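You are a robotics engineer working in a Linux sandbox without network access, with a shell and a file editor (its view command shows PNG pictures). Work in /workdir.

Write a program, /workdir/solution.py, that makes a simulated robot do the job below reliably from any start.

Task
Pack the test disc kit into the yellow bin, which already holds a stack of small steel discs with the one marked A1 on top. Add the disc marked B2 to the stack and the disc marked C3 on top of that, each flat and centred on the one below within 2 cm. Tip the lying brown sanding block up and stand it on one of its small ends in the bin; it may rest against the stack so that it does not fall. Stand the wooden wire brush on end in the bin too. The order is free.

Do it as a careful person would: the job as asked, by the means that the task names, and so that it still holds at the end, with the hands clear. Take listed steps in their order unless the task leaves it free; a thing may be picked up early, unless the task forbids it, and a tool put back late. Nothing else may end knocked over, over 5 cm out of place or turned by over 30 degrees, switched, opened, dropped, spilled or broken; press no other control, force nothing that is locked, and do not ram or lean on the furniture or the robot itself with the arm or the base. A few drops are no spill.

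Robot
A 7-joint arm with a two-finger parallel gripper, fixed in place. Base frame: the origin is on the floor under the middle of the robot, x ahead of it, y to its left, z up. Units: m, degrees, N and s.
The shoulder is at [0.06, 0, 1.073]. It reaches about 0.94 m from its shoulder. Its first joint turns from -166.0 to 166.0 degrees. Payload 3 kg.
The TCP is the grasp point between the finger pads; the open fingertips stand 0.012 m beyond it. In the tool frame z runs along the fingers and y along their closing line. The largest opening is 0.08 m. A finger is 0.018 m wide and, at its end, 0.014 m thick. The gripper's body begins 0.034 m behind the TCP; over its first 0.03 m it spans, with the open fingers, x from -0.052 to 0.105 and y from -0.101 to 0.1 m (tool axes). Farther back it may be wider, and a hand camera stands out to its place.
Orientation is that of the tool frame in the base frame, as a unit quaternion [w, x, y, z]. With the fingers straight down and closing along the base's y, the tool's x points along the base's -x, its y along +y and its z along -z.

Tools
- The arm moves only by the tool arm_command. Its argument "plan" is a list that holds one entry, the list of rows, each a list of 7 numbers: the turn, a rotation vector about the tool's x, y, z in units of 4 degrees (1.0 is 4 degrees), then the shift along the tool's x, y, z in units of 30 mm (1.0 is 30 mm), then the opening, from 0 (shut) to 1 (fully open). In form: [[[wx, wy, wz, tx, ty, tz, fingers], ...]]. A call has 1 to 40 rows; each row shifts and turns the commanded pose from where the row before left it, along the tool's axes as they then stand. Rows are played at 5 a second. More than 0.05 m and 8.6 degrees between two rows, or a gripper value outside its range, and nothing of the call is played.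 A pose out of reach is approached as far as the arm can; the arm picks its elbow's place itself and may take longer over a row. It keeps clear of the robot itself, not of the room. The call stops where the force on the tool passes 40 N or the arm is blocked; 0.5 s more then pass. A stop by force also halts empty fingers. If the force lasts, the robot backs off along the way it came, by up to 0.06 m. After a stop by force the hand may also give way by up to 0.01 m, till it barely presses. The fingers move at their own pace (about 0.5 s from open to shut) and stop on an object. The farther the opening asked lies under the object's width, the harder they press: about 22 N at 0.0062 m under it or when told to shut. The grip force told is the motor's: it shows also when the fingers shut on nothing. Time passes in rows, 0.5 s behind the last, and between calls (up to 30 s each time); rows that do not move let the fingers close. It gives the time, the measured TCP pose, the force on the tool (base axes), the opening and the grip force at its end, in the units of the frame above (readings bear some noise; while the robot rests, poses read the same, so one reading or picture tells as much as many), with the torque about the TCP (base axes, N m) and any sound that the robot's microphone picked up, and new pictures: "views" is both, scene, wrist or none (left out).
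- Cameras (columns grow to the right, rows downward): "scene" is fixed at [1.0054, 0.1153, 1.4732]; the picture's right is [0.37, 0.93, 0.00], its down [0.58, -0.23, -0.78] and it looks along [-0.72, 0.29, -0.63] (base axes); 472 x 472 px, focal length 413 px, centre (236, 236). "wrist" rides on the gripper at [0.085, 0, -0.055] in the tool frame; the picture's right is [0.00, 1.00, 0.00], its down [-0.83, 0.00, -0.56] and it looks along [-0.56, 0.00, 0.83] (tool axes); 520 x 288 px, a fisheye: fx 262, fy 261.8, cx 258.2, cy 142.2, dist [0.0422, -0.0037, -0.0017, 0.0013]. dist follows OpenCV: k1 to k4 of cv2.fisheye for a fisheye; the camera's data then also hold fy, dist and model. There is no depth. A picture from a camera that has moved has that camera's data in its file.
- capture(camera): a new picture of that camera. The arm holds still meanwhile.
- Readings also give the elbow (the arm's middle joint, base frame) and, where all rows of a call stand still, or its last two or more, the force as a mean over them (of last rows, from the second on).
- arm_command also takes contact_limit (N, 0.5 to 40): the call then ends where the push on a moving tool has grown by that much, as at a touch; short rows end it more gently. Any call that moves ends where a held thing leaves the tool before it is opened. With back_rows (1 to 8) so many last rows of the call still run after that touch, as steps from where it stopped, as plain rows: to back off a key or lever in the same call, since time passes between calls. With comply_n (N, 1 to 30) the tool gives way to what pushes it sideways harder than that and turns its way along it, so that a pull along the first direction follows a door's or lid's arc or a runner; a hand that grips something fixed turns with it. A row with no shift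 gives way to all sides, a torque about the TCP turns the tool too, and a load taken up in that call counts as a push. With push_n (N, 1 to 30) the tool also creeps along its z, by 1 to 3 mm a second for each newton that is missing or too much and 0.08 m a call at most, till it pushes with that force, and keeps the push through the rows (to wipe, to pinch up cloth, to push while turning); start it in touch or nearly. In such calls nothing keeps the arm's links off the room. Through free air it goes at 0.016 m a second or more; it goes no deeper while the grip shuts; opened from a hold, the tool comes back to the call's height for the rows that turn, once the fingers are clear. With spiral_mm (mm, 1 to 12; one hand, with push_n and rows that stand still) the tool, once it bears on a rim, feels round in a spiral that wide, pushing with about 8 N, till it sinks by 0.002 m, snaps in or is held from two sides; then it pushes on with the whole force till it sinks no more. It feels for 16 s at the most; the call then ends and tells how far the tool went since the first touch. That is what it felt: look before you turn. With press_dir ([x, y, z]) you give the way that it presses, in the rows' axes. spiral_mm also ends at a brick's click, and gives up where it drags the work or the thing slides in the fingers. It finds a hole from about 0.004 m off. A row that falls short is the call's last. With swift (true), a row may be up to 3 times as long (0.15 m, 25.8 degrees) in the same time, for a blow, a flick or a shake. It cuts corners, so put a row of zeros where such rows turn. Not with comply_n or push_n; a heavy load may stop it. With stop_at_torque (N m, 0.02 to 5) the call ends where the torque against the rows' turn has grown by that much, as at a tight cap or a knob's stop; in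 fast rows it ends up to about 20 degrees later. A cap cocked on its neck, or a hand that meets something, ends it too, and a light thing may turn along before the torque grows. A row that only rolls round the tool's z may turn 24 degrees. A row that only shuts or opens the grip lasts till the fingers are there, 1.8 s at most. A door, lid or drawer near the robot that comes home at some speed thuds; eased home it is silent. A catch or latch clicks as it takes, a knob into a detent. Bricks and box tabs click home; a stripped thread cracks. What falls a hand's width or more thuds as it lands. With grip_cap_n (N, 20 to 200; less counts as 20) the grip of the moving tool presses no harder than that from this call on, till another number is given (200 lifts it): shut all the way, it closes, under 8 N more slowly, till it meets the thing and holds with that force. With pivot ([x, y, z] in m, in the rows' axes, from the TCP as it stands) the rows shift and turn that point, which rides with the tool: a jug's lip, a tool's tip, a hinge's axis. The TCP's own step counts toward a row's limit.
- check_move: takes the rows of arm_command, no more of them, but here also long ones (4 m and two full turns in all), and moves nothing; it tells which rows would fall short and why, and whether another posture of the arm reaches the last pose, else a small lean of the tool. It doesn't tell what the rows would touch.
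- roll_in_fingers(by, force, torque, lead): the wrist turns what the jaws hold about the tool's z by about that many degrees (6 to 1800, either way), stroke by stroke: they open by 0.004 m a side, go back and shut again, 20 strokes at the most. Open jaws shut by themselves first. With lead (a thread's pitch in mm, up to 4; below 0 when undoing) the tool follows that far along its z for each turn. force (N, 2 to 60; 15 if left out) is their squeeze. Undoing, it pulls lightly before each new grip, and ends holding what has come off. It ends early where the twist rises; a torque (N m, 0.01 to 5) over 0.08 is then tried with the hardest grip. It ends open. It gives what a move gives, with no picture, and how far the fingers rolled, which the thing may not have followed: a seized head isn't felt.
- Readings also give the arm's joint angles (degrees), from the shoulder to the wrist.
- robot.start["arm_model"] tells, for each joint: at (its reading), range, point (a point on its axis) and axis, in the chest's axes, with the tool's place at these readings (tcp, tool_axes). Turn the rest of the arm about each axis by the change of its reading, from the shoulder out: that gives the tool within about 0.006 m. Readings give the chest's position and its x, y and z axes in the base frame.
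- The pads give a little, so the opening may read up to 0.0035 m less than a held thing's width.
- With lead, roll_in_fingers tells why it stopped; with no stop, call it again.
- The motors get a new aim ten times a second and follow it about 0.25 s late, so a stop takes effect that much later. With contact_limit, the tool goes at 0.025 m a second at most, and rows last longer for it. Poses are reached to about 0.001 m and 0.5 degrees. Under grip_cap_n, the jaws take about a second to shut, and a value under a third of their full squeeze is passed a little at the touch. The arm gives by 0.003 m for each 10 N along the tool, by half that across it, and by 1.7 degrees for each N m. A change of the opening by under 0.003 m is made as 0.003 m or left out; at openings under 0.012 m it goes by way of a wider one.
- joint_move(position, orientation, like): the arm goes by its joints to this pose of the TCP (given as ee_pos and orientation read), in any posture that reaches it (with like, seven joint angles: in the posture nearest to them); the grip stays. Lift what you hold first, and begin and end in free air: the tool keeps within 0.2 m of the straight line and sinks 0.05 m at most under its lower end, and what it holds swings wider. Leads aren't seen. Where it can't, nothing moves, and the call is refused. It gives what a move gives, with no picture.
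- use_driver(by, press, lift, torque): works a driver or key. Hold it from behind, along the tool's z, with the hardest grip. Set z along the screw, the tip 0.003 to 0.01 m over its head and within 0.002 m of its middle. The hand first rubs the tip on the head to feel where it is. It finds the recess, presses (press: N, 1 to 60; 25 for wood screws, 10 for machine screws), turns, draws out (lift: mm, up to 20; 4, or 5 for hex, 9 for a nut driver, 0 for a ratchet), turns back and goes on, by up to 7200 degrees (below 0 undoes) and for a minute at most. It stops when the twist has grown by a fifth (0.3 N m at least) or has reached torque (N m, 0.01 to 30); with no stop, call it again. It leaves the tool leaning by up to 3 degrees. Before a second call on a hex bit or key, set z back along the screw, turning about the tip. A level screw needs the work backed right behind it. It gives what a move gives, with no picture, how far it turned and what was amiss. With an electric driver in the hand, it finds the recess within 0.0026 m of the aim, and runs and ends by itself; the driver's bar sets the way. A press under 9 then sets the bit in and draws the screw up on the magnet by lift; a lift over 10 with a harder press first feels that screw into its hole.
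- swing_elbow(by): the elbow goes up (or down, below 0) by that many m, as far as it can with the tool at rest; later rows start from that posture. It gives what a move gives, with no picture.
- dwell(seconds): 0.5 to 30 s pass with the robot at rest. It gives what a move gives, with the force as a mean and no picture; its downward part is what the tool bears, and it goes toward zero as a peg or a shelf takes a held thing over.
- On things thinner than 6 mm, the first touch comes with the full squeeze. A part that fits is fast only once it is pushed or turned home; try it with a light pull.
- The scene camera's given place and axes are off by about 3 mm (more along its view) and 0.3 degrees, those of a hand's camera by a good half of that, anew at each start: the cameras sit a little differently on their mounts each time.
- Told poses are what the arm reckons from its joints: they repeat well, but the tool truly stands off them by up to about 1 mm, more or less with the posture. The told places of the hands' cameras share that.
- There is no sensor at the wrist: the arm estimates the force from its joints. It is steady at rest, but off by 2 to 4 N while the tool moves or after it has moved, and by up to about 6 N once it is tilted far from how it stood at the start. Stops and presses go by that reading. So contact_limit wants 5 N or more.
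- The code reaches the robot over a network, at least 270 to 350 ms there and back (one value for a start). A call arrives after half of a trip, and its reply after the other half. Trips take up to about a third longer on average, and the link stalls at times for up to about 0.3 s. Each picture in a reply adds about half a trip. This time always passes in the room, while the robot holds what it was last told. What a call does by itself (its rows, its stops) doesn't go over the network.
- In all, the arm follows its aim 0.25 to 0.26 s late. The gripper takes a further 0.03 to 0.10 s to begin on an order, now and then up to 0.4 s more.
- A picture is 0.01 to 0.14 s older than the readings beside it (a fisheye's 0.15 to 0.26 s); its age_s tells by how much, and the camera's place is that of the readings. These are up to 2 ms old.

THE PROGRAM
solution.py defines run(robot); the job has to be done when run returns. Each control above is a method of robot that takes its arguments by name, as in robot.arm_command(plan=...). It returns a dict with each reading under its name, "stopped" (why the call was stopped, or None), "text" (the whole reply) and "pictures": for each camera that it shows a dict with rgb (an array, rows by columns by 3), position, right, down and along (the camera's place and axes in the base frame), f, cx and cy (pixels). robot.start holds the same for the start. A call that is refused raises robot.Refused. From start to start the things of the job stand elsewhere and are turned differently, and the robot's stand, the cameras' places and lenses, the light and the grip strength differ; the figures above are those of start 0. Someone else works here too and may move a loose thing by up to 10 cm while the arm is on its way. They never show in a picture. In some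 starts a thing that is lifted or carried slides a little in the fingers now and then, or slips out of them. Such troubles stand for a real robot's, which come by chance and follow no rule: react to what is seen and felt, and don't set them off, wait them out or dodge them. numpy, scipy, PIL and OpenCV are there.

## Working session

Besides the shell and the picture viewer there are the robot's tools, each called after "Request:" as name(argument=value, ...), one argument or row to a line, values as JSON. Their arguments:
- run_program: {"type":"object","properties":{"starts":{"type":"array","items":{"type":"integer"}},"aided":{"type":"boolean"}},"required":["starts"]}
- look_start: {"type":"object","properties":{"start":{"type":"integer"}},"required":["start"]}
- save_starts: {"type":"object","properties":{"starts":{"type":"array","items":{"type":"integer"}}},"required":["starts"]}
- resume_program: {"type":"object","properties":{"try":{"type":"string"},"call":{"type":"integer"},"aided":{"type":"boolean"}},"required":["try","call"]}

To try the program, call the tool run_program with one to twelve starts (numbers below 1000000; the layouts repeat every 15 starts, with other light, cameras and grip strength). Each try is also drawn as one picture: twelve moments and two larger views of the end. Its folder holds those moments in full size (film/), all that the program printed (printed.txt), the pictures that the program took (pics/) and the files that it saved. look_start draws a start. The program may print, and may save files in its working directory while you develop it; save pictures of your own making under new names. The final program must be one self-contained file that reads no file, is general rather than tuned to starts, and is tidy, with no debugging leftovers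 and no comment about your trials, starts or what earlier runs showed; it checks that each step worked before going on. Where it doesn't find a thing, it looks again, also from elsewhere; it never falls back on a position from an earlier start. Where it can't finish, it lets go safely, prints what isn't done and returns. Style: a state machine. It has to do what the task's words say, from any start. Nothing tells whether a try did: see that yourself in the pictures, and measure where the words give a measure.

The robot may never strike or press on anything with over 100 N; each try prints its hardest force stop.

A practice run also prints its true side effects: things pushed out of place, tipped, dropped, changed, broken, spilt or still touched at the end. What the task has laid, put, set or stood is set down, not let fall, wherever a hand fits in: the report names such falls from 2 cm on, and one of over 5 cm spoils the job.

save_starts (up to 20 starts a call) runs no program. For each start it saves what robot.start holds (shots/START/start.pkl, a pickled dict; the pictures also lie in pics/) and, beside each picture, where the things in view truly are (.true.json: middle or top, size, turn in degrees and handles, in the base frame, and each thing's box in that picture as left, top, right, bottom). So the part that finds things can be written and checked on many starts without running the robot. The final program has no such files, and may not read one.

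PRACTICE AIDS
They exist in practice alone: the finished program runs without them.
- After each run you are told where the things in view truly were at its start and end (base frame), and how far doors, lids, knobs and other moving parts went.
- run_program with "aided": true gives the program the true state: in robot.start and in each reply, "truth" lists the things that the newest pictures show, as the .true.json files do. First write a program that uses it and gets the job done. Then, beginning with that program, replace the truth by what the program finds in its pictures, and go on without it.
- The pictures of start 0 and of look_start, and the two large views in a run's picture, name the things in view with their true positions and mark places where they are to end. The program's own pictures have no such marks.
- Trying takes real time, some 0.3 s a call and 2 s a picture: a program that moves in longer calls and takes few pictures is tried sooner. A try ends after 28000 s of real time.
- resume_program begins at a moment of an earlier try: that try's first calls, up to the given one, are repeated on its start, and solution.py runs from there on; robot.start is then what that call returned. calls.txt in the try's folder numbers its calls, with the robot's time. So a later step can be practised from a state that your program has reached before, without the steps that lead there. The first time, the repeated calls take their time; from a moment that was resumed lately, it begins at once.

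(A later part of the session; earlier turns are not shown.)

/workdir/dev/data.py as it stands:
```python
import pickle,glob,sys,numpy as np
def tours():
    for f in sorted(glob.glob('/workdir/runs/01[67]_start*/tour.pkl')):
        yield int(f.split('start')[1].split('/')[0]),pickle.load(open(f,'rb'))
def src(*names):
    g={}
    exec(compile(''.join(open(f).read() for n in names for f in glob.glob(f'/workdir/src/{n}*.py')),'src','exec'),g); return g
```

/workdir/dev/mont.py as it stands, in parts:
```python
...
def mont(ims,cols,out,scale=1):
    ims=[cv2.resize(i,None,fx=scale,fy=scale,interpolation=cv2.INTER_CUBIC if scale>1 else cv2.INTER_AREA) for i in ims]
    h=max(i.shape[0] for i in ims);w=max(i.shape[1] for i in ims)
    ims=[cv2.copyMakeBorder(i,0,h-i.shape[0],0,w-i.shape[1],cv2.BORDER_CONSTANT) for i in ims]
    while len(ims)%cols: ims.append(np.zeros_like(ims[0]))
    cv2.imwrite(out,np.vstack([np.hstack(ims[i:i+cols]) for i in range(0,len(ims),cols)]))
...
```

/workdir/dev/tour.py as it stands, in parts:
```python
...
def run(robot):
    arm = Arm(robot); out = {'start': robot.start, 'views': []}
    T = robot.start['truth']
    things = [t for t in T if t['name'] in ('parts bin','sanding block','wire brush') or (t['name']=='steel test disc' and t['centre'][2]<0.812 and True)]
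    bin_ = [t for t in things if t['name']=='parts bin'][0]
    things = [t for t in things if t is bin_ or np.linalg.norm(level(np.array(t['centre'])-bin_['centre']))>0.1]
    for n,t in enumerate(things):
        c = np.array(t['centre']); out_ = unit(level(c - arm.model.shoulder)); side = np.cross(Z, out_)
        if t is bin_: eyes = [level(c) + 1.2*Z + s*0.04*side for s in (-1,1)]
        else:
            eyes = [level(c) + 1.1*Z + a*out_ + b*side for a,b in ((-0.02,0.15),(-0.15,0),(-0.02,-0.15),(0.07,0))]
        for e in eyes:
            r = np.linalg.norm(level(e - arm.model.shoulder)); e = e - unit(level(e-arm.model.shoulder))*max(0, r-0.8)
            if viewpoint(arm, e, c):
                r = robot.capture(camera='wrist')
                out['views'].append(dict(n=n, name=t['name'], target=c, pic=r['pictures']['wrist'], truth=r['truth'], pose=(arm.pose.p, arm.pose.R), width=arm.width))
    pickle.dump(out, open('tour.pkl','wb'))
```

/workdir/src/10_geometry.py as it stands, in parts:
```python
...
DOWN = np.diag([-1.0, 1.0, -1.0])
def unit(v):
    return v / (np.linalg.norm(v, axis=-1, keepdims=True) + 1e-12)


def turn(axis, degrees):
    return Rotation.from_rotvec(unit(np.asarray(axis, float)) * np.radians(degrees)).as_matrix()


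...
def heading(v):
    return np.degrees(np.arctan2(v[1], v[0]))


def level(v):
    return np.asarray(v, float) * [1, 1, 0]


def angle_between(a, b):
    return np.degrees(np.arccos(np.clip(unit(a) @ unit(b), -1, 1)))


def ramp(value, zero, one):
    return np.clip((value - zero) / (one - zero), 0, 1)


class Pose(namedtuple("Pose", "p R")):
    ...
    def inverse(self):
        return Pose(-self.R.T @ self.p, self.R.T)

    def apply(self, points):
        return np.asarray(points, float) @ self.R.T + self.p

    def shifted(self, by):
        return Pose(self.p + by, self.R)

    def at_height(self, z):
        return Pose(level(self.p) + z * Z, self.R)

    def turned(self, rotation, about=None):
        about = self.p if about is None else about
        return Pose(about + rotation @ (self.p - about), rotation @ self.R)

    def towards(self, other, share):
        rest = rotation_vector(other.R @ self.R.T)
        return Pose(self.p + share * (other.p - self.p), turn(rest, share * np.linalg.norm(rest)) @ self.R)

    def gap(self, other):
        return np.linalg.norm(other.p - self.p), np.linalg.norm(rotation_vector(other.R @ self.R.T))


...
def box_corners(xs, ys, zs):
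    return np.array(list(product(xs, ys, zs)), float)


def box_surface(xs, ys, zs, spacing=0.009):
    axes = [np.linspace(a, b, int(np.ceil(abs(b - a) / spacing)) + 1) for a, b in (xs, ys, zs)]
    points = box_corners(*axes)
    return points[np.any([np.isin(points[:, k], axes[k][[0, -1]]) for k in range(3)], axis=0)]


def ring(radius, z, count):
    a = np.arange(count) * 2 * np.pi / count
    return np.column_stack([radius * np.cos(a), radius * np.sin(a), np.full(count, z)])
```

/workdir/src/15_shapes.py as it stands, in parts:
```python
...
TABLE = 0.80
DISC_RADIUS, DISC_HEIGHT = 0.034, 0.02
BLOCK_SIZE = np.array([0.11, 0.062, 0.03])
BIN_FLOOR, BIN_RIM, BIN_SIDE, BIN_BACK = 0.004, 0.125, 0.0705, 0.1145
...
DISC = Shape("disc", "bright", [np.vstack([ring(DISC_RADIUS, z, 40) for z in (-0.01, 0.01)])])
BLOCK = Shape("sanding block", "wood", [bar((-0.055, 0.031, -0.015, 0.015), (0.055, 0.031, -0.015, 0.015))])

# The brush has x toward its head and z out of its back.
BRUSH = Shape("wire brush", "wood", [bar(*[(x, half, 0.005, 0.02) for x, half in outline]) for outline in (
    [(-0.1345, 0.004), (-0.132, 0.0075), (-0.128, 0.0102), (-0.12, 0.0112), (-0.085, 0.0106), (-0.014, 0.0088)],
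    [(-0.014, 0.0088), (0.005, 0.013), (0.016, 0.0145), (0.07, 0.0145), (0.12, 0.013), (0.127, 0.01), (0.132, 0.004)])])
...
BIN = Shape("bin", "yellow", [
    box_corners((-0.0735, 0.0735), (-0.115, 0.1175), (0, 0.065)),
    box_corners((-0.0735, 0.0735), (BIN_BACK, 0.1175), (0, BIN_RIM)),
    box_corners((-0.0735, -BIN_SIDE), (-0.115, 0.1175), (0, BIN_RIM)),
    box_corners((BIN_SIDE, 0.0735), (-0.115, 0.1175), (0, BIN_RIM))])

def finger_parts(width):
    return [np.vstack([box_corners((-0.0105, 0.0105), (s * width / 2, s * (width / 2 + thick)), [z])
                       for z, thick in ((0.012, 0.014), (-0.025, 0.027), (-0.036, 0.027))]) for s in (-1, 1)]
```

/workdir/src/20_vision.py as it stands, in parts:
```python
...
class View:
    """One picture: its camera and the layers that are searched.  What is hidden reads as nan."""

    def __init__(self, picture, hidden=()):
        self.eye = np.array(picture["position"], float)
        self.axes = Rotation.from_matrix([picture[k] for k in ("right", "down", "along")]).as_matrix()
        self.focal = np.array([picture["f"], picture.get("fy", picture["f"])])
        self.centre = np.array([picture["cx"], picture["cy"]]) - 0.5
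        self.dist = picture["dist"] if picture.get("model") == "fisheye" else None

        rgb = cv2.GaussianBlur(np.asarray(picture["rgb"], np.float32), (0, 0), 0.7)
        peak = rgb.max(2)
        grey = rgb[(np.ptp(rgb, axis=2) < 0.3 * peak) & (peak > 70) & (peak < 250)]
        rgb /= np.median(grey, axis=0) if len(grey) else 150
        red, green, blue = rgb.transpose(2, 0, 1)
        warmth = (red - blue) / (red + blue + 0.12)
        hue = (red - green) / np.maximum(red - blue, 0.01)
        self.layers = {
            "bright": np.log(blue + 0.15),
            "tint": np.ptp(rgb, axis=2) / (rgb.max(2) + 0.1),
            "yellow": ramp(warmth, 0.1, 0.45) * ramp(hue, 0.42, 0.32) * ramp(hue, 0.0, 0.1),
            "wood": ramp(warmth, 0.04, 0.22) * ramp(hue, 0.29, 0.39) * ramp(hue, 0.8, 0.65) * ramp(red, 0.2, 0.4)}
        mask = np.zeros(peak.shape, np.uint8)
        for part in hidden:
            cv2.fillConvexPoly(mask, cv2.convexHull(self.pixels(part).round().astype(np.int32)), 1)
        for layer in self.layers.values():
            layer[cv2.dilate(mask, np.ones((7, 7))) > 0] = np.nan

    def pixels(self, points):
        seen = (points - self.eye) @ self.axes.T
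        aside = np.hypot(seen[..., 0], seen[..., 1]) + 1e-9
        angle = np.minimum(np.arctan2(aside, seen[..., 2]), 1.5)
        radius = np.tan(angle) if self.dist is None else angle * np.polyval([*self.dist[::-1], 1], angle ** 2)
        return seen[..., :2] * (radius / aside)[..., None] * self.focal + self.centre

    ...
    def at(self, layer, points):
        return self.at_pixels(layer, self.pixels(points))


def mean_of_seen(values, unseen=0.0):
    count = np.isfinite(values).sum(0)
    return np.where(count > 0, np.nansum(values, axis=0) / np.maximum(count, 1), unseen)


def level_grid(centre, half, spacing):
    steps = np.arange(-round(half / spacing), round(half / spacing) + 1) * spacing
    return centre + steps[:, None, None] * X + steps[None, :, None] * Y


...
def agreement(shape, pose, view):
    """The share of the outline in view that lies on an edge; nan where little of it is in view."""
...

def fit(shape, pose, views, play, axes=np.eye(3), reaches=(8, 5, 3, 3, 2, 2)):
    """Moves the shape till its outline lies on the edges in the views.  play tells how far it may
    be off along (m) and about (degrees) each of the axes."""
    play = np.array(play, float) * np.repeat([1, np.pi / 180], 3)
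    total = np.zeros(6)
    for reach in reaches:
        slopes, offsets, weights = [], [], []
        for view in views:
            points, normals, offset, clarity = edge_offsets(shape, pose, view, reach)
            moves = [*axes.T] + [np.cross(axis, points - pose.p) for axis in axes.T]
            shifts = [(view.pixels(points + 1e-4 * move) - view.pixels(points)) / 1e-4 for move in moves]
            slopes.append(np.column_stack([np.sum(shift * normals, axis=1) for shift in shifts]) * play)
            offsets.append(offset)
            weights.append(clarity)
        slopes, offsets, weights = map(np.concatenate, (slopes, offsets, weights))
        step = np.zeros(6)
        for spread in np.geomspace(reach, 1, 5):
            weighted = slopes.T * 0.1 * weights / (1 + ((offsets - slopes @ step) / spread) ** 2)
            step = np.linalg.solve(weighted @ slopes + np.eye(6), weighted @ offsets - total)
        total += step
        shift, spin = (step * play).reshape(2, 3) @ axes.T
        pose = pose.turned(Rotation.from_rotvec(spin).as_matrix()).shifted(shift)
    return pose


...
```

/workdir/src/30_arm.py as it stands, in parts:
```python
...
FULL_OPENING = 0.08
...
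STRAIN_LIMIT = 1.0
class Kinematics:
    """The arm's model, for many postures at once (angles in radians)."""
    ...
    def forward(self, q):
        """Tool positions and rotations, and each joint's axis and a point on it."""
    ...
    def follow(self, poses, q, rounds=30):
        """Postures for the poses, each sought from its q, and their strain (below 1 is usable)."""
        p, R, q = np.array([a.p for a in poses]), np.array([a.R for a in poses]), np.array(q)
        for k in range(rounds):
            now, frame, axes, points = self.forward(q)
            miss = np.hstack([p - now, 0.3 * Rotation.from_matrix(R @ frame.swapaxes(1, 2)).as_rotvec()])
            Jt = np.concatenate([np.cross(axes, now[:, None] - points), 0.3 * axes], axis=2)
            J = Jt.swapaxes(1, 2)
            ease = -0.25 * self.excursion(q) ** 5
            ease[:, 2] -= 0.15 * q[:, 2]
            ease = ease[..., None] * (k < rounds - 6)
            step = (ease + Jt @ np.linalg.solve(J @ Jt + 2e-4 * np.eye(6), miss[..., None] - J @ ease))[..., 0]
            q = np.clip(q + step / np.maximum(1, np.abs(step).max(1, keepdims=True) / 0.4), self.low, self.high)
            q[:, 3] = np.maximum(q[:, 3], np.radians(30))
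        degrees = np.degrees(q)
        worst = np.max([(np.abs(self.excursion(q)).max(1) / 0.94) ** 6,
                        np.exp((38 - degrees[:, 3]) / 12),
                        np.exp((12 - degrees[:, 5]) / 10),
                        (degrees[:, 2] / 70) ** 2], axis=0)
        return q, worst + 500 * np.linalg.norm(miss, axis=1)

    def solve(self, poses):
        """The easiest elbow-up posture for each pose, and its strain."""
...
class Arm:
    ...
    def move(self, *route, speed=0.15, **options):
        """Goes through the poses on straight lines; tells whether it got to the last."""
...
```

```bash
cd /workdir && python3 - <<'EOF'
s=open('src/20_vision.py').read()
s=s.replace('''    def __init__(self, picture, hidden=()):
        self.eye = np.array(picture["position"], float)
        self.axes = Rotation.from_matrix([picture[k] for k in ("right", "down", "along")]).as_matrix()
''','''    def __init__(self, picture, hidden=(), mount_error=np.zeros(3)):
        self.axes = Rotation.from_matrix([picture[k] for k in ("right", "down", "along")]).as_matrix()
        self.eye = picture["position"] + mount_error @ self.axes
''')
a=s.index('        self.layers = {'); b=s.index('    def pixels')
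s=s[:a]+'''        bright, tint = np.log(blue + 0.15), np.ptp(rgb, axis=2) / (rgb.max(2) + 0.1)
        steep = np.hypot(*np.gradient(cv2.GaussianBlur(bright, (0, 0), 1.0)))
        busy = ndimage.binary_closing((steep > 0.018) | (blue < 0.45) | (tint > 0.22), np.ones((7, 7)), border_value=1)
        patches, _ = ndimage.label(~busy)
        self.layers = {
            "bright": bright,
            "tint": tint,
            "bare": (~busy & (np.bincount(patches.ravel())[patches] > 700)).astype(np.float32),
            "blue": ramp(warmth, -0.12, -0.24),
            "yellow": ramp(warmth, 0.1, 0.45) * ramp(hue, 0.42, 0.32) * ramp(hue, 0.0, 0.1),
            "wood": ramp(warmth, 0.04, 0.22) * ramp(hue, 0.29, 0.39) * ramp(hue, 0.8, 0.65) * ramp(red, 0.15, 0.35)}
        self.hide(hidden)

    def hide(self, parts):
        mask = np.zeros(self.layers["tint"].shape, np.uint8)
        for part in parts:
            cv2.fillConvexPoly(mask, cv2.convexHull(self.pixels(part).round().astype(np.int32)), 1)
        for layer in self.layers.values():
            layer[cv2.dilate(mask, np.ones((7, 7))) > 0] = np.nan

'''+s[b:]
s=s.replace('''def fit(shape''','''def fits(shape, pose, views):
    return float(mean_of_seen(np.array([agreement(shape, pose, view) for view in views])))


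def fit(shape''')
s+='''
def find_swing(hangs, view):
    """Of these poses of the held brush, the one with wood and wires where the picture has them."""
    wood = box_corners(np.linspace(-0.1, 0.012, 20), (-0.004, 0, 0.004), [0.005])
    wires = box_corners([0.016], (-0.006, 0, 0.006), np.linspace(0.002, -0.02, 8))
    return max(hangs, key=lambda pose: mean_of_seen(view.at("wood", pose.apply(wood)))
               - 0.4 * mean_of_seen(view.at("wood", pose.apply(wires)), 1))

'''
open('src/20_vision.py','w').write(s)
s=open('src/15_shapes.py').read()
s=s.replace('''def finger_parts''','''def parts_at(shape, pose):
    return [pose.apply(part) for part in shape.parts]


def finger_parts''')
open('src/15_shapes.py','w').write(s)
EOF
cat > src/40_plan.py <<'EOF'

# ---------------------------------------------------------------------------- planning

CLUTTER_TOP = TABLE + 0.05
JAR_TOP = TABLE + 0.115
CLEAR_OF_ALL = TABLE + 0.145
FREE_AIR = TABLE + 0.22
APPROACH = 0.06

HAND = np.vstack([box_surface((-0.021, 0.021), (-0.102, 0.102), (-0.06, -0.034)),
                  box_surface((-0.027, 0.027), (-0.102, 0.102), (-0.115, -0.06)),
                  box_surface((-0.052, -0.03), (-0.016, 0.016), (-0.086, -0.046)),
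                  box_surface((0.075, 0.105), (-0.013, 0.013), (-0.085, -0.048)),
                  box_surface((-0.036, 0.036), (-0.088, -0.04), (-0.16, -0.115)),
                  *[ring(0.046, z, 32) for z in np.arange(-0.2, -0.105, 0.01)]])


def hand_points(opening):
    fingers = [box_surface((-0.0095, 0.0095), (s * opening / 2, s * (opening / 2 + thick)), zs, 0.007)
               for s in (-1, 1) for thick, zs in ((0.016, (0, 0.012)), (0.021, (-0.012, 0)), (0.027, (-0.034, -0.012)))]
    return np.vstack([HAND, *fingers])


def box_distance(beyond):
    """Signed distance from a box, given how far the points lie beyond it along each axis."""
    return np.linalg.norm(np.maximum(beyond, 0), axis=-1) + np.minimum(beyond.max(-1), 0)


class Room:
    """What the hand keeps clear of: solids that are known well, and the clutter round one thing.

    Clutter is whatever is not bare table.  It is taken as low, but for the jars with blue lids."""

    SPACING, HALF = 0.004, 0.3

    def __init__(self, solids, views, shape, pose):
        self.solids = solids
        grid = level_grid(level(pose.p), self.HALF, self.SPACING)
        self.corner = grid[0, 0]
        low = ~np.any([view.at("bare", grid + (TABLE + 0.02) * Z) > 0.5 for view in views], axis=0)
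        for part in parts_at(shape, pose):
            low &= depth_inside(part, grid) < -0.014
        jars = mean_of_seen(np.array([view.at("blue", grid + (JAR_TOP - 0.01) * Z) for view in views])) > 0.6
        low, jars = ndimage.binary_opening(low), ndimage.binary_dilation(ndimage.binary_opening(jars), iterations=2)
        self.low, self.jars = self.distances(low), self.distances(jars)

    def distances(self, taken):
        if not taken.any():
            return np.ones(taken.shape)
        return (ndimage.distance_transform_edt(~taken) - ndimage.distance_transform_edt(taken)) * self.SPACING

    def from_map(self, distances, top, points):
        cells = np.moveaxis(points - self.corner, -1, 0)[:2] / self.SPACING
        aside = ndimage.map_coordinates(distances, cells, order=1, cval=1.0)
        return box_distance(np.stack([aside, points[..., 2] - top], axis=-1))

    def from_clutter(self, points):
        return self.from_map(self.low, CLUTTER_TOP, points)

    def from_solids(self, points):
        nearest = self.from_map(self.jars, JAR_TOP, points)
        for shape, pose in self.solids:
            local = pose.inverse().apply(points)
            if shape is DISC:
                beyond = [np.linalg.norm(local[..., :2], axis=-1) - DISC_RADIUS, np.abs(local[..., 2]) - DISC_HEIGHT / 2]
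                nearest = np.minimum(nearest, box_distance(np.stack(beyond, axis=-1)))
                continue
            for part in shape.parts:
                nearest = np.minimum(nearest, box_distance(np.maximum(part.min(0) - local, local - part.max(0))))
        return nearest

    def crowding(self, poses, points):
        """Near 0 where the points are in the open at all the poses, over 1 where they may touch."""
        points = np.vstack([pose.apply(points) for pose in poses])
        points = points[points[:, 2] < max([JAR_TOP] + [np.vstack(parts_at(*s))[:, 2].max() for s in self.solids]) + 0.03]
        if not len(points):
            return 0.0
        solid, clutter = self.from_solids(points).min(), self.from_clutter(points).min()
        if solid < 0.003 or points[:, 2].min() < TABLE + 0.002:
            return np.inf
        return np.exp((0.003 - solid) / 0.008) + np.exp(-max(clutter, 0) / 0.008) + 100 * max(-clutter, 0)


def depth_inside(corners, points):
    """How far the points lie inside the outline that the corners have from above."""
    sides = ConvexHull(corners[:, :2]).equations
    return -(points[..., :2] @ sides[:, :2].T + sides[:, 2]).max(-1)


def backed_off(tool, by=APPROACH):
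    return tool.shifted(-by * tool.R[:, 2])


def overhead(tool):
    near = backed_off(tool)
    return near.at_height(max(near.p[2], FREE_AIR))


def above(tool, shape, held, lowest=CLEAR_OF_ALL):
    """The tool straight above this pose, with all of the hand and the held thing that high."""
    points = tool.apply(np.vstack([HAND, *parts_at(shape, held)]))
    return tool.shifted((lowest - points[:, 2].min()) * Z)


# A grip is the tool's pose in the thing's frame, and the thing's pose in the tool's once lifted.
Grip = namedtuple("Grip", "tool held")
# A move takes a thing, by one of the grips on any of its like poses, to one of the goals.
Move = namedtuple("Move", "shape opening width grips likes goals")
Plan = namedtuple("Plan", "cost crowding thing grip posture")


def firm_grip(point, rotation):
    tool = Pose(np.array(point, float), rotation)
    return Grip(tool, tool.inverse())


def spun(pose, step):
    return [pose.turned(turn(Z, yaw)) for yaw in range(0, 360, step)]


def stack_move(disc, below):
    grips = [firm_grip((0, 0, 0.009), turn(Y, pitch) @ DOWN) for pitch in (0, -9, 9, -18, 18)]
    return Move(DISC, FULL_OPENING, 2 * DISC_RADIUS, grips, spun(disc, 15), spun(below.shifted(DISC_HEIGHT * Z), 15))


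ON_END = turn(Y, -90)


def tip_move(block, spots):
    """The hand leans toward the end that comes up, and as far the other way after the quarter turn."""
    grips = [firm_grip((0.03, 0, 0.005), turn(Y, lean) @ turn(Z, side) @ DOWN)
             for lean, side in ((35, 0), (45, 0), (25, 180))]
    goals = [goal for spot in spots for goal in spun(Pose(level(spot) + (TABLE + BLOCK_SIZE[0] / 2) * Z, ON_END), 20)]
    return Move(BLOCK, FULL_OPENING, BLOCK_SIZE[1], grips, spun(block, 180), goals)


def block_move(block, box):
    grips = [firm_grip((0.042, 0, 0), ON_END.T @ turn(X, pitch) @ turn(Z, 90) @ DOWN) for pitch in (0, -10, 10)]
    goal = box @ Pose(np.array([0, -0.03, BIN_FLOOR + BLOCK_SIZE[0] / 2]), ON_END)
    return Move(BLOCK, 0.055, BLOCK_SIZE[2], grips, spun(block, 180), spun(goal, 90))


BRUSH_GRIP = np.array([-0.11, 0, 0.012])
BRUSH_FOOT = np.array([0.132, 0, 0.0125])
BRUSH_SAG = 37  # friction in the fingers stops the swinging brush about this far from the vertical
HEAD_DOWN = np.column_stack([-Z, -X, Y])


def hanging(swing):
    """The brush in the tool's frame, swung that far from the line of the fingers."""
    rotation = turn(Y, -swing) @ np.column_stack([Z, Y, -X])
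    return Pose(-rotation @ BRUSH_GRIP, rotation)


def brush_move(brush, box, stack):
    grips = [Grip(Pose(BRUSH_GRIP, turn(X, roll) @ turn(Y, pitch) @ DOWN), hanging(swing))
             for roll in (0, -15, 15) for pitch in (0, -15, 15) for swing in (12, 0, -12)]
    goals = []
    for side in (-1, 1):
        disc_edge = max(side * box.inverse().apply(disc.p)[0] for disc in stack) + DISC_RADIUS
        foot = np.array([side * (disc_edge + BIN_SIDE - 0.003) / 2, BIN_BACK - 0.027, BIN_FLOOR])
        goals.append(box @ Pose(foot - HEAD_DOWN @ BRUSH_FOOT, HEAD_DOWN))
    return Move(BRUSH, 0.05, 0.022, grips, [brush], goals)


def lift_route(shape, thing, grip):
    """The brush is raised about its head, which stays put till the handle has swung round."""
    tool = thing @ grip.tool
    if shape is not BRUSH:
        return [above(tool, shape, grip.held)]
    hinge, head = tool.R[:, 1], thing.apply([0.125, 0, -0.02])
    end = tool.turned(turn(hinge, BRUSH_SAG - 90), head)
    end = Pose(end.p, end.R @ grip.tool.R.T @ turn(X, np.degrees(np.arctan2(*grip.tool.R[[2, 1], 1]))) @ grip.held.R.T)
    arc = [Pose(tool.turned(turn(hinge, share * (BRUSH_SAG - 90)), head).p, tool.towards(end, share).R)
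           for share in (0.25, 0.5, 0.75, 1)]
    return [*arc, end.shifted(0.06 * Z)]


def weigh(model, room, routes, opening):
    """For each route of tool poses, which begins with its lowest: its cost, how crowded it is, and
    the posture at each of its poses."""
    hand = hand_points(opening)
    crowding = np.array([room.crowding([route[0], backed_off(route[0], APPROACH / 2), backed_off(route[0]), route[1]], hand)
                         for route in routes])
    cost, postures = np.full(len(routes), np.inf), np.zeros((len(routes), len(routes[0]), 7))
    free = np.flatnonzero(np.isfinite(crowding))
    if len(free):
        q, strain = model.solve([routes[k][0] for k in free])
        joints = model.forward(q)[3]
        forearm = joints[:, 5, None] + np.linspace(0, 0.6, 4)[:, None] * (joints[:, 3] - joints[:, 5])[:, None]
        strain[np.minimum(room.from_solids(forearm), forearm[..., 2] - CLUTTER_TOP).min(1) < 0.075] = np.inf
        postures[free, 0] = q
        for stage in range(1, len(routes[0])):
            q, later = model.follow([routes[k][stage] for k in free], q, rounds=16)
            postures[free, stage], strain = q, np.maximum(strain, later)
        lean = np.array([angle_between(routes[k][0].R[:, 2], -Z) for k in free])
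        cost[free] = np.where(strain < STRAIN_LIMIT, crowding[free] + strain + lean / 100, np.inf)
    return cost, crowding, postures


def weigh_goals(model, room, move, held):
    tools = [goal @ held.inverse() for goal in move.goals]
    cost, _, postures = weigh(model, room, [[tool, above(tool, move.shape, held)] for tool in tools], move.opening)
    return cost, postures[:, 1]


def travel(start, ends):
    return 0.15 * np.abs(ends - start).max(-1)


def make_plan(model, room, move, banned=()):
    """The easiest way to take the thing that also lets it be put down, or None."""
    picks = [(thing, grip) for thing in move.likes for grip in move.grips
             if not any((thing @ grip.tool).gap(tool)[0] < 0.01 and (thing @ grip.tool).gap(tool)[1] < 25 for tool in banned)]
    if not picks:
        return None
    routes = [[thing @ grip.tool, overhead(thing @ grip.tool), *lift_route(move.shape, thing, grip)]
              for thing, grip in picks]
    cost, crowding, postures = weigh(model, room, routes, move.opening)
    best, goals = None, {}
    for k in np.argsort(cost)[:np.isfinite(cost).sum()]:
        if best and cost[k] > best.cost:
            break
        thing, grip = picks[k]
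        key = grip.held.R.tobytes()
        if key not in goals:
            goals[key] = weigh_goals(model, room, move, grip.held)
        total = cost[k] + np.min(goals[key][0] + travel(postures[k, -1], goals[key][1]))
        if total < (best.cost if best else np.inf):
            best = Plan(total, crowding[k], thing, grip, postures[k, 1])
    return best

EOF
cat > /tmp/pl1.py <<'EOF'
import sys,time; sys.path.insert(0,'dev')
from data import *; from mont import mont
globals().update(src('10','15','20','30','40'))
np.set_printoptions(precision=2,suppress=True,linewidth=200)
def mk(v):
    P=Pose(*v['pose']); return View(v['pic'],[P.apply(p) for p in finger_parts(v['width'])])
def tp(o): return Pose(np.array(o['centre']),turn(Z,o['yaw']))
ims=[]
for s,t in tours():
    model=Kinematics(t['start']); T=t['start']['truth']
    box=tp([o for o in T if o['name']=='parts bin'][0]).at_height(.8); a1=box@Pose(np.array([0,.07,.074]),np.eye(3))
    for n in sorted({v['n'] for v in t['views']}):
        vs=[v for v in t['views'] if v['n']==n]; name=vs[0]['name']
        if name=='parts bin': continue
        o=min([o for o in T if o['name']==name],key=lambda o:np.linalg.norm(o['centre']-vs[0]['target'])); p=tp(o)
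        V=[mk(v) for v in vs]; t0=time.time()
        sh={'sanding block':BLOCK,'wire brush':BRUSH}.get(name,DISC)
        stack=[a1] if sh is DISC else [a1.shifted(k*.02*Z) for k in range(3)]
        room=Room([(BIN,box)]+[(DISC,d) for d in stack],V,sh,p)
        mv=stack_move(p,a1) if sh is DISC else tip_move(p,[p.p]) if sh is BLOCK else brush_move(p,box,stack)
        pl=make_plan(model,room,mv)
        im=np.zeros((151,151,3),np.uint8)+220; im[room.low<0]=(120,120,120); im[room.jars<0]=(255,0,0); im=cv2.resize(im,None,fx=2,fy=2,interpolation=0)
        def dots(P,c):
            for u in ((P-room.corner)[:,:2]/.002).astype(int): cv2.circle(im,(int(u[1]),int(u[0])),1,c,-1)
        dots(np.vstack(parts_at(sh,p)),(0,128,255)); dots(np.vstack(parts_at(BIN,box)),(0,255,255))
        if pl:
            tool=pl.thing@pl.grip.tool; H=tool.apply(hand_points(mv.opening)); dots(H[H[:,2]<.88],(0,160,0))
            ex=''
            if sh is BRUSH: ex=f'swing {np.degrees(np.arctan2(-pl.grip.held.R[0,0],pl.grip.held.R[2,0])):.0f}'
            print(s,sh.name,f'cost {pl.cost:.2f} crowd {pl.crowding:.2f} lean {angle_between(tool.R[:,2],-Z):.0f} {ex} {time.time()-t0:.1f}s')
        else: print(s,sh.name,'NONE')
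        if sh is BLOCK:
            st=Pose(level(p.p)+.855*Z,p.R@ON_END); pl=make_plan(model,room,block_move(st,box)); print('     top',pl and (round(pl.cost,2),round(pl.crowding,2)))
        cv2.putText(im,str(s),(3,15),0,.5,(0,0,255)); ims.append(im)
mont(ims,10,'/tmp/m.png',.6)
EOF
python3 /tmp/pl1.py
```

```text
15 disc cost 2.47 crowd 0.07 lean 18  1.0s
15 disc cost 1.18 crowd 0.03 lean 0  1.2s
15 sanding block cost 1.45 crowd 0.08 lean 25  0.6s
     top (np.float64(0.61), np.float64(0.0))
15 wire brush NONE
16 disc cost 1.21 crowd 0.02 lean 0  1.2s
16 disc cost 1.84 crowd 0.12 lean 0  1.1s
16 sanding block cost 1.68 crowd 0.17 lean 25  0.4s
     top (np.float64(0.72), np.float64(0.0))
16 wire brush NONE
17 disc cost 1.19 crowd 0.01 lean 9  1.2s
17 disc cost 1.60 crowd 0.16 lean 9  1.2s
17 sanding block cost 1.49 crowd 0.11 lean 35  0.6s
     top (np.float64(0.72), np.float64(0.0))
17 wire brush NONE
18 disc cost 1.31 crowd 0.13 lean 0  1.3s
18 disc cost 1.51 crowd 0.15 lean 0  1.1s
18 sanding block cost 1.54 crowd 0.14 lean 25  0.6s
     top (np.float64(0.73), np.float64(0.0))
18 wire brush NONE
19 disc cost 1.40 crowd 0.00 lean 9  1.2s
19 disc cost 2.14 crowd 0.61 lean 9  0.9s
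19 sanding block cost 3.44 crowd 1.94 lean 35  0.5s
     top (np.float64(0.72), np.float64(0.0))
19 wire brush NONE
20 disc cost 1.31 crowd 0.00 lean 9  1.2s
20 disc cost 4.63 crowd 3.03 lean 9  1.0s
20 sanding block cost 1.62 crowd 0.00 lean 25  0.6s
     top (np.float64(1.03), np.float64(0.0))
20 wire brush NONE
21 disc cost 1.17 crowd 0.02 lean 9  1.2s
21 disc cost 1.34 crowd 0.14 lean 9  1.2s
21 sanding block cost 1.84 crowd 0.48 lean 25  0.6s
     top (np.float64(0.68), np.float64(0.0))
21 wire brush NONE
22 disc cost 1.24 crowd 0.03 lean 9  1.3s
22 disc cost 1.24 crowd 0.02 lean 0  1.3s
22 sanding block NONE
     top (np.float64(0.74), np.float64(0.03))
22 wire brush NONE
23 disc cost 1.28 crowd 0.10 lean 0  1.2s
23 disc cost 2.11 crowd 0.64 lean 9  1.1s
23 sanding block cost 1.87 crowd 0.02 lean 25  0.3s
     top (np.float64(0.58), np.float64(0.0))
23 wire brush NONE
24 disc cost 1.32 crowd 0.01 lean 9  1.3s
24 disc cost 1.14 crowd 0.01 lean 0  1.3s
24 sanding block cost 1.27 crowd 0.00 lean 25  0.6s
     top (np.float64(0.8), np.float64(0.0))
24 wire brush NONE
25 disc cost 1.30 crowd 0.01 lean 0  1.3s
25 disc cost 1.27 crowd 0.00 lean 9  1.3s
25 sanding block cost 1.26 crowd 0.00 lean 25  0.7s
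     top (np.float64(0.82), np.float64(0.0))
25 wire brush NONE
26 disc cost 1.26 crowd 0.03 lean 0  1.3s
26 disc cost 1.47 crowd 0.10 lean 0  1.3s
26 sanding block cost 1.50 crowd 0.12 lean 35  0.5s
     top (np.float64(0.91), np.float64(0.0))
26 wire brush NONE
27 disc cost 1.28 crowd 0.09 lean 0  1.2s
27 disc cost 1.26 crowd 0.01 lean 0  1.2s
27 sanding block cost 2.36 crowd 0.48 lean 45  0.4s
     top (np.float64(0.63), np.float64(0.0))
27 wire brush NONE
28 disc cost 1.31 crowd 0.11 lean 9  1.3s
28 disc cost 1.40 crowd 0.01 lean 9  1.2s
28 sanding block cost 1.70 crowd 0.06 lean 45  0.6s
     top (np.float64(0.7), np.float64(0.0))
28 wire brush NONE
29 disc cost 1.54 crowd 0.28 lean 9  1.3s
29 disc cost 1.45 crowd 0.08 lean 0  1.2s
29 sanding block cost 2.73 crowd 0.90 lean 25  0.4s
     top (np.float64(0.63), np.float64(0.0))
29 wire brush NONE
```

```bash
cd /workdir && python3 - <<'EOF'
s=open('src/40_plan.py').read()
a=s.index("    hinge, head = tool.R"); b=s.index("def weigh(")
s=s[:a]+'''    along, hinge, head = thing.R[:, 0], tool.R[:, 1], thing.apply([0.125, 0, -0.02])
    raised = turn(hinge, 90 - BRUSH_SAG) @ np.column_stack([along, hinge, np.cross(along, hinge)])
    end = Pose(tool.p, raised @ grip.held.R.T)
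    arc = [Pose(tool.turned(turn(hinge, share * (90 - BRUSH_SAG)), head).p, tool.towards(end, share).R)
           for share in (0.25, 0.5, 0.75, 1)]
    return [*arc, arc[-1].shifted(0.06 * np.cross(along, hinge))]


'''+s[b:]
open('src/40_plan.py','w').write(s)
EOF
python3 /tmp/pl1.py | grep brush
```

```text
15 wire brush cost 1.41 crowd 0.24 lean 21 swing 12 0.3s
16 wire brush cost 1.90 crowd 1.36 lean 21 swing -0 0.3s
17 wire brush NONE
18 wire brush cost 1.63 crowd 0.44 lean 0 swing 12 0.4s
19 wire brush cost 1.26 crowd 0.10 lean 0 swing 12 0.4s
20 wire brush cost 1.06 crowd 0.01 lean 0 swing 12 0.5s
21 wire brush NONE
22 wire brush NONE
23 wire brush cost 2.23 crowd 1.24 lean 15 swing -0 0.6s
24 wire brush cost 0.94 crowd 0.02 lean 0 swing 12 0.6s
25 wire brush cost 1.69 crowd 0.09 lean 15 swing -0 0.3s
26 wire brush cost 1.20 crowd 0.14 lean 0 swing 12 0.5s
27 wire brush cost 1.66 crowd 0.12 lean 0 swing 12 0.5s
28 wire brush cost 1.57 crowd 0.06 lean 15 swing 12 0.4s
29 wire brush cost 2.40 crowd 0.03 lean 0 swing 12 0.6s
```

View /tmp/m.png

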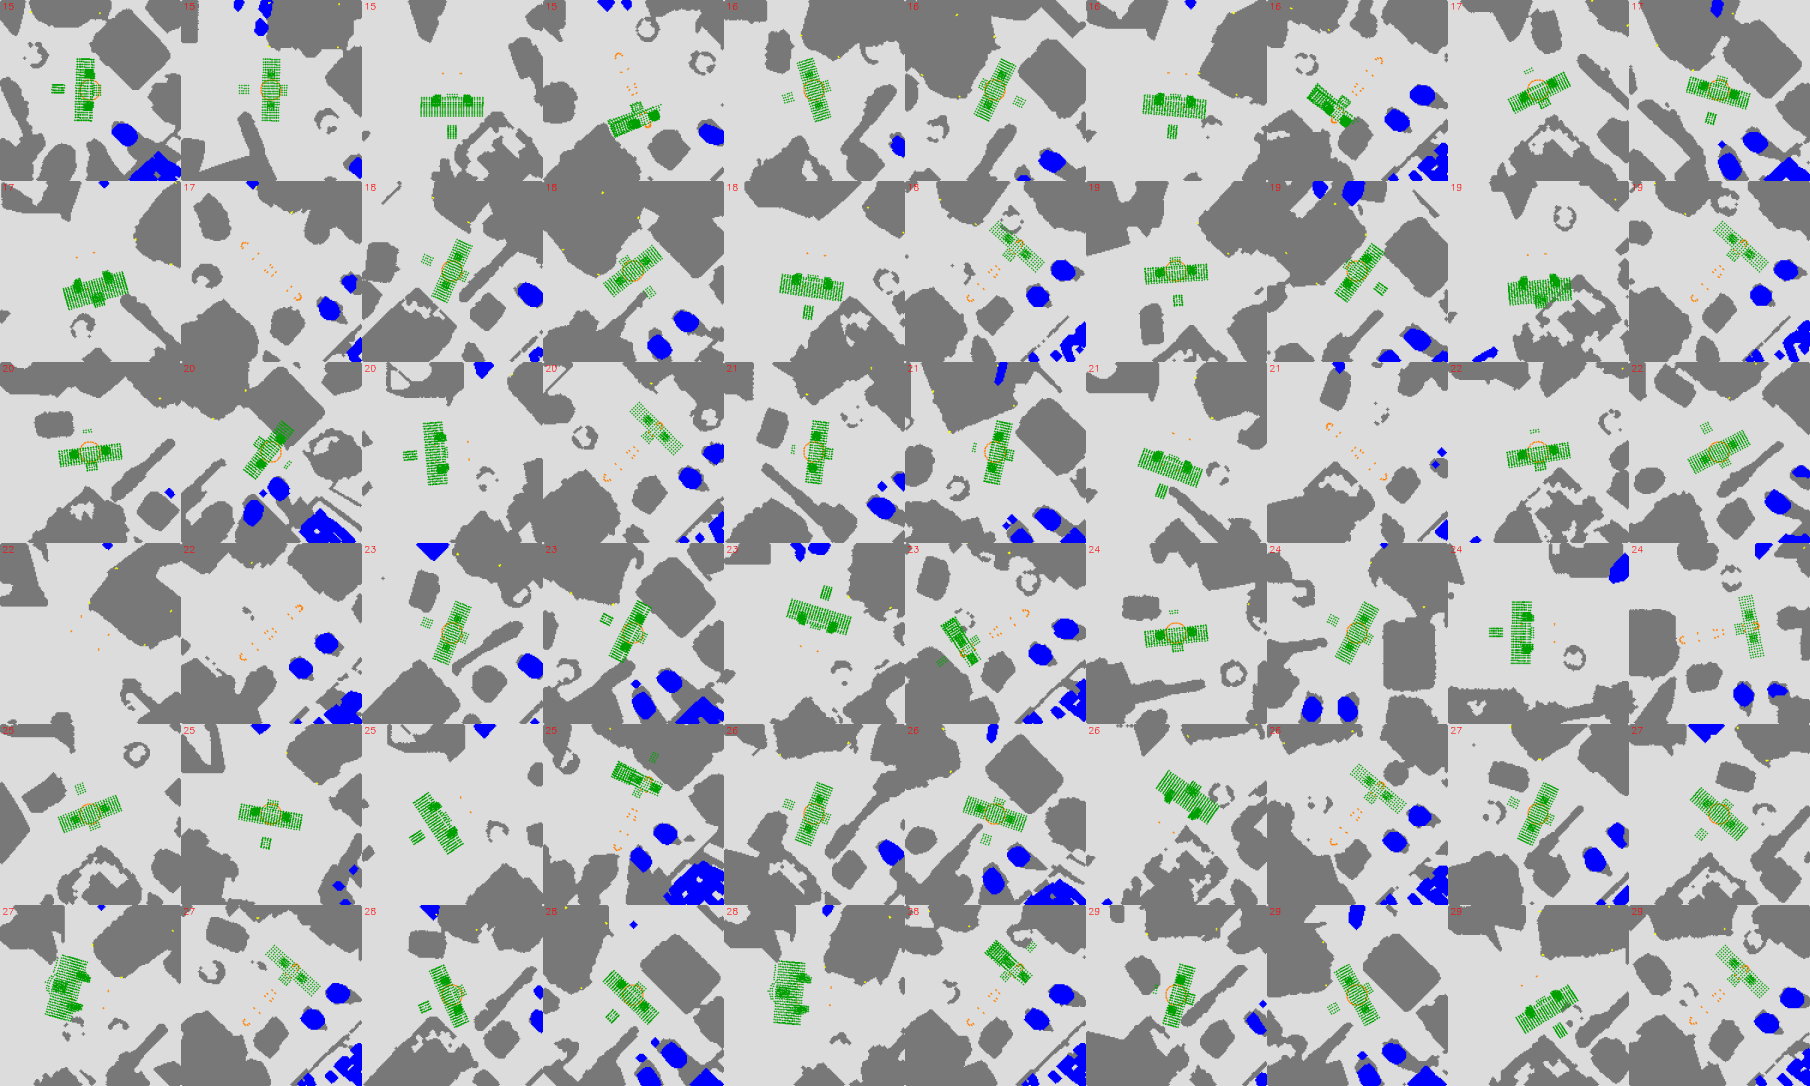

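```bash
cd /workdir && cat > /tmp/pl2.py <<'EOF'
import sys,time; sys.path.insert(0,'dev')
from data import *
globals().update(src('10','15','20','30','40'))
np.set_printoptions(precision=2,suppress=True,linewidth=200)
def tp(o): return Pose(np.array(o['centre']),turn(Z,o['yaw']))
for s,t in tours():
    model=Kinematics(t['start']); T=t['start']['truth']
    box=tp([o for o in T if o['name']=='parts bin'][0]).at_height(.8); a1=box@Pose(np.array([0,.07,.074]),np.eye(3))
    p=tp([o for o in T if o['name']=='wire brush'][0]); mv=brush_move(p,box,[a1])
    out=[]
    for sw in (24,12,0,-12,-24):
        h=hanging(sw); st=[]
        for g in mv.goals:
            tool=g@h.inverse(); q,s0=model.solve([tool,above(tool,BRUSH,h)]); st.append(s0.max())
        out.append(min(st))
    r=lambda x:np.linalg.norm(level(x-model.shoulder))
    print(s,'goal r %.2f'%min(r(g.p) for g in mv.goals),np.array(out),'grip r %.2f'%r(p.apply(BRUSH_GRIP)),'head dir %.0f'%((heading(p.R[:,0])-heading(p.p-model.shoulder)+180)%360-180))
    if s in(17,21,22):
        for g in mv.grips[::3]:
            route=[p@g.tool,overhead(p@g.tool),*lift_route(BRUSH,p,g)]; q,st=model.solve(route); print('    ',np.degrees(q[0]).round(),st)
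EOF
python3 /tmp/pl2.py
```

```text
15 goal r 0.59 [0.41 0.43 0.42 0.41 0.39] grip r 0.80 head dir 155
16 goal r 0.49 [0.01 0.01 0.01 0.01 0.01] grip r 0.84 head dir 99
17 goal r 0.51 [0.33 0.46 0.6  0.83 1.1 ] grip r 0.81 head dir -176
     [  42.   80.    3.   30.   -3.   76. -183.] [34.15 52.53 68.87 75.69 57.52  1.59 68.25]
     [ 44.  89. -39.  30.  45.  97. 119.] [157.78 158.11 150.48 142.21  97.63   1.59  68.25]
     [  30.   61.   19.   66.  -22.   41. -173.] [ 0.33  0.41  0.4   0.45  1.14  1.59 68.25]
     [  36.   82.   13.   30.    2.   79. -188.] [ 54.75  62.93  41.36  72.13  80.57  51.03 114.11]
     [ 40.  90. -41.  30.  59. 100. 119.] [145.64 189.18 138.33 129.38 120.69  51.03 114.11]
     [  22.   64.   29.   64.  -12.   43. -183.] [  0.51   0.57   0.59   1.03  40.49  51.03 114.11]
     [  47.   80.   -3.   30.  -13.   76. -177.] [30.78 69.71 66.09 73.26 54.41  1.34 64.17]
     [ 48.  89. -44.  30.  37.  96. 119.] [171.31 167.01 164.52 155.01  93.02   1.34  64.17]
     [  37.   60.   11.   65.  -35.   43. -163.] [ 0.2   0.27  0.25  0.43  1.02  1.34 64.17]
18 goal r 0.48 [0.02 0.01 0.01 0.01 0.01] grip r 0.73 head dir -89
19 goal r 0.47 [0.02 0.01 0.01 0.02 0.03] grip r 0.73 head dir -89
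20 goal r 0.57 [0.05 0.02 0.01 0.03 0.09] grip r 0.69 head dir -89
21 goal r 0.46 [0.96 1.36 3.45 1.44 1.32] grip r 0.58 head dir 11
     [ 45.  27. -11. 120.   9.  33. -19.] [0.12 0.01 0.15 0.17 0.2  0.24 0.12]
     [ 49.  26. -12. 128.  33.  13. -40.] [0.88 0.11 0.69 0.49 0.33 0.24 0.12]
     [ 31.  32.   4. 108.  -7.  55.  -8.] [0.01 0.01 0.03 0.06 0.11 0.24 0.12]
     [ 32.  27.   4. 121. -31.  33.  14.] [0.12 0.01 0.16 0.19 0.24 0.3  0.15]
     [ 28.  26.   3. 127. -53.  14.  32.] [0.86 0.14 0.73 0.56 0.41 0.3  0.15]
     [ 35.  32.   3. 109. -23.  54.   9.] [0.01 0.01 0.03 0.07 0.14 0.3  0.15]
     [ 37.  29.  -6. 116.  26.  42. -36.] [0.05 0.01 0.05 0.06 0.06 0.07 0.04]
     [ 37.  26.  -4. 124.  48.  26. -54.] [0.24 0.04 0.18 0.13 0.09 0.07 0.04]
     [ 36.  35.  -6. 104.  15.  61. -27.] [0.01 0.01 0.01 0.02 0.04 0.07 0.04]
22 goal r 0.44 [0.12 0.06 0.06 0.09 0.11] grip r 0.82 head dir -103
     [ 63.  81.  -6.  30.   6.  78. 110.] [ 51.43 103.07  60.86  67.07  65.8   53.65  67.4 ]
     [ 66.  90. -13.  30.  -0.  91. 114.] [ 59.43 134.43  59.51  53.37  74.86  53.65  67.4 ]
     [62. 71. -7. 42. 23. 64. 99.] [ 0.74 12.83  1.39 31.01 50.59 53.65 67.4 ]
     [  61.   89.   28.   30.  -31.  100. -209.] [156.96 187.86 169.69 172.73 190.88 188.61 210.66]
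     [  64.   89.   29.   30.  -46.  103. -209.] [175.71 214.98 172.41 134.49 191.46 188.61 210.66]
     [ 56.  91.  10.  30.   9.  99. 109.] [ 97.76 165.42 160.46 168.42 131.47 188.61 210.66]
     [ 79.  64. -27.  62.  25.  45. 102.] [0.76 0.88 0.88 0.97 1.05 1.1  1.25]
     [ 81.  72. -33.  50.  13.  57. 115.] [1.27 1.27 1.2  1.15 1.11 1.1  1.25]
     [ 72.  60. -16.  68.  36.  38.  87.] [0.39 0.52 0.59 0.8  0.97 1.1  1.25]
23 goal r 0.58 [0.16 0.21 0.27 0.39 0.56] grip r 0.81 head dir 78
24 goal r 0.63 [42.27  0.13  0.03  0.03  0.16] grip r 0.68 head dir -74
25 goal r 0.69 [166.04  40.28   0.17   0.04   0.05] grip r 0.83 head dir -84
26 goal r 0.47 [0.01 0.01 0.01 0.04 0.14] grip r 0.73 head dir -88
27 goal r 0.47 [ 0.53  0.72  0.99  1.36 12.51] grip r 0.77 head dir -85
28 goal r 0.48 [0.02 0.02 0.01 0.01 0.01] grip r 0.83 head dir -89
29 goal r 0.40 [0.68 0.85 1.02 1.02 1.04] grip r 0.76 head dir -91
```

```bash
cd /workdir && cat > /tmp/cl.py <<'EOF'
import sys; sys.path.insert(0,'dev')
from data import *
globals().update(src('10','15'))
fp=np.vstack([box_surface((-.0145,.0145),(-.0045,.0045),(0,0),.003),box_surface((-.0115,.0115),(-.0325,.0075),(0,0),.003)])
for yaw in (-30,-20,-10,0,10,20,30):
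  out=[]
  for y in (.08,.086,.092,.098):
    feet=box_corners(np.arange(.04,.065,.0005),[y],[0]); P=feet[:,None]+fp@turn(Z,yaw).T
    c=np.minimum(np.minimum(.0705-P[...,0],.1145-P[...,1]),np.hypot(P[...,0],P[...,1]-.07)-.034).min(1)
    out.append(f'y{y}: x{feet[c.argmax(),0]:.4f} c{1000*c.max():.1f}')
  print(yaw,out)
EOF
python3 /tmp/cl.py
```

```text
-30 ['y0.08: x0.0565 c-1.3', 'y0.086: x0.0575 c-2.1', 'y0.092: x0.0580 c-2.3', 'y0.098: x0.0575 c-2.2']
-20 ['y0.08: x0.0535 c1.4', 'y0.086: x0.0550 c0.3', 'y0.092: x0.0555 c-0.2', 'y0.098: x0.0555 c-0.4']
-10 ['y0.08: x0.0520 c3.4', 'y0.086: x0.0520 c2.9', 'y0.092: x0.0530 c2.4', 'y0.098: x0.0530 c2.1']
0 ['y0.08: x0.0520 c3.9', 'y0.086: x0.0515 c4.5', 'y0.092: x0.0505 c5.0', 'y0.098: x0.0505 c5.0']
10 ['y0.08: x0.0505 c3.0', 'y0.086: x0.0500 c3.5', 'y0.092: x0.0490 c4.5', 'y0.098: x0.0475 c6.0']
20 ['y0.08: x0.0480 c0.1', 'y0.086: x0.0470 c1.1', 'y0.092: x0.0460 c2.3', 'y0.098: x0.0450 c3.6']
30 ['y0.08: x0.0460 c-2.1', 'y0.086: x0.0455 c-1.2', 'y0.092: x0.0440 c0.3', 'y0.098: x0.0420 c1.9']
```

```bash
cd /workdir && python3 - <<'EOF'
s=open('src/40_plan.py').read()
s=s.replace('''# A move takes a thing, by one of the grips on any of its like poses, to one of the goals.
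''','''# A move takes a thing, by one of the grips on any of its like poses, to one of the goals (cost, pose).
''')
s=s.replace('''    return Move(DISC, FULL_OPENING, 2 * DISC_RADIUS, grips, spun(disc, 15), spun(below.shifted(DISC_HEIGHT * Z), 15))
''','''    goals = [(0, goal) for goal in spun(below.shifted(DISC_HEIGHT * Z), 15)]
    return Move(DISC, FULL_OPENING, 2 * DISC_RADIUS, grips, spun(disc, 15), goals)
''')
s=s.replace('''    goals = [goal for spot in spots for goal in spun(Pose(level(spot) + (TABLE + BLOCK_SIZE[0] / 2) * Z, ON_END), 20)]
''','''    goals = [(cost, goal) for cost, spot in spots
             for goal in spun(Pose(level(spot) + (TABLE + BLOCK_SIZE[0] / 2) * Z, ON_END), 20)]
''')
s=s.replace("spun(block, 180), spun(goal, 90))","spun(block, 180), [(0, pose) for pose in spun(goal, 90)])")
a=s.index("    goals = []\n    for side in (-1, 1):"); b=s.index("def weigh(")
s=s[:a]+'''    goals = []
    for side, (cost, yaw, x, y) in product((-1, 1), CORNER_STANDS):
        crowded = max(side * box.inverse().apply(disc.p)[0] for disc in stack)
        rotation = turn(Z, side * yaw) @ HEAD_DOWN
        foot = np.array([side * (x + crowded / 2), y, BIN_FLOOR])
        goals.append((cost + 100 * crowded, box @ Pose(foot - rotation @ BRUSH_FOOT, rotation)))
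    return Move(BRUSH, 0.05, 0.022, grips, [brush], goals)


def lift_route(shape, thing, grip, shoulder):
    """Most things go straight up.  The brush is raised about its head, which stays put while the
    handle turns in the fingers; in the air the hand then tilts on till it has the wanted swing."""
    tool = thing @ grip.tool
    if shape is not BRUSH:
        return [above(tool, shape, grip.held)]
    along, hinge, head = thing.R[:, 0], tool.R[:, 1], thing.apply([0.125, 0, -0.02])
    arc = [Pose(tool.turned(turn(hinge, share * (90 - BRUSH_SAG)), head).p, tool.R) for share in (0.25, 0.5, 0.75, 1)]
    inward = level(shoulder - arc[-1].p)
    spare = max(0, np.linalg.norm(inward) - 0.6)
    high = arc[-1].at_height(CLEAR_OF_ALL + 0.25)
    sagging = turn(np.cross(Z, along), 90 - BRUSH_SAG) @ np.column_stack([along, np.cross(Z, along), Z])
    return [*arc, high.shifted(unit(inward) * spare / 2),
            Pose(high.p + unit(inward) * spare, sagging @ grip.held.R.T)]


'''+s[b:]
s=s.replace('''HEAD_DOWN = np.column_stack([-Z, -X, Y])
''','''HEAD_DOWN = np.column_stack([-Z, -X, Y])
# Ways to stand the brush between the stack and the side wall: cost, turn, and the foot's x and y.
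CORNER_STANDS = ((0, 0, 0.051, 0.09), (0.3, 12, 0.0485, 0.093), (0.6, -10, 0.052, 0.084))
''')
s=s.replace('''    tools = [goal @ held.inverse() for goal in move.goals]
''','''    tools = [goal @ held.inverse() for _, goal in move.goals]
''').replace("    return cost, postures[:, 1]\n","    return cost + [extra for extra, _ in move.goals], postures[:, 1]\n")
s=s.replace("*lift_route(move.shape, thing, grip)]","*lift_route(move.shape, thing, grip, model.shoulder)]")
s=s.replace('''        low, jars = ndimage.binary_opening(low), ndimage.binary_dilation(ndimage.binary_opening(jars), iterations=2)
''','''        low = ndimage.binary_closing(ndimage.binary_opening(low), iterations=3)
        jars = ndimage.binary_dilation(ndimage.binary_opening(jars), iterations=2)
''')
open('src/40_plan.py','w').write(s)
s=open('src/30_arm.py').read()
s=s.replace("/ 0.94) ** 6","/ 0.96) ** 8")
open('src/30_arm.py','w').write(s)
EOF
sed -i 's/tip_move(p,\[p.p\])/tip_move(p,[(0,p.p)])/' /tmp/pl1.py; python3 /tmp/pl1.py | grep brush
```

```text
15 wire brush cost 0.89 crowd 0.04 lean 15 swing 12 0.4s
16 wire brush cost 1.89 crowd 1.36 lean 21 swing -0 0.5s
17 wire brush cost 2.79 crowd 1.15 lean 15 swing 12 0.4s
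18 wire brush cost 1.48 crowd 0.44 lean 0 swing 12 0.5s
19 wire brush cost 1.11 crowd 0.10 lean 0 swing 12 0.6s
20 wire brush cost 0.84 crowd 0.01 lean 0 swing 12 0.5s
21 wire brush cost 1.96 crowd 0.10 lean 0 swing 12 0.7s
22 wire brush cost 2.03 crowd 0.15 lean 15 swing 12 0.3s
23 wire brush cost 2.07 crowd 1.24 lean 15 swing -0 0.7s
24 wire brush cost 0.68 crowd 0.02 lean 0 swing -0 0.5s
25 wire brush cost 1.33 crowd 0.09 lean 15 swing -0 0.4s
26 wire brush cost 1.05 crowd 0.14 lean 0 swing 12 0.6s
27 wire brush cost 1.32 crowd 0.12 lean 0 swing 12 0.5s
28 wire brush cost 1.28 crowd 0.06 lean 15 swing 12 0.5s
29 wire brush cost 1.90 crowd 0.03 lean 0 swing 12 0.4s
```

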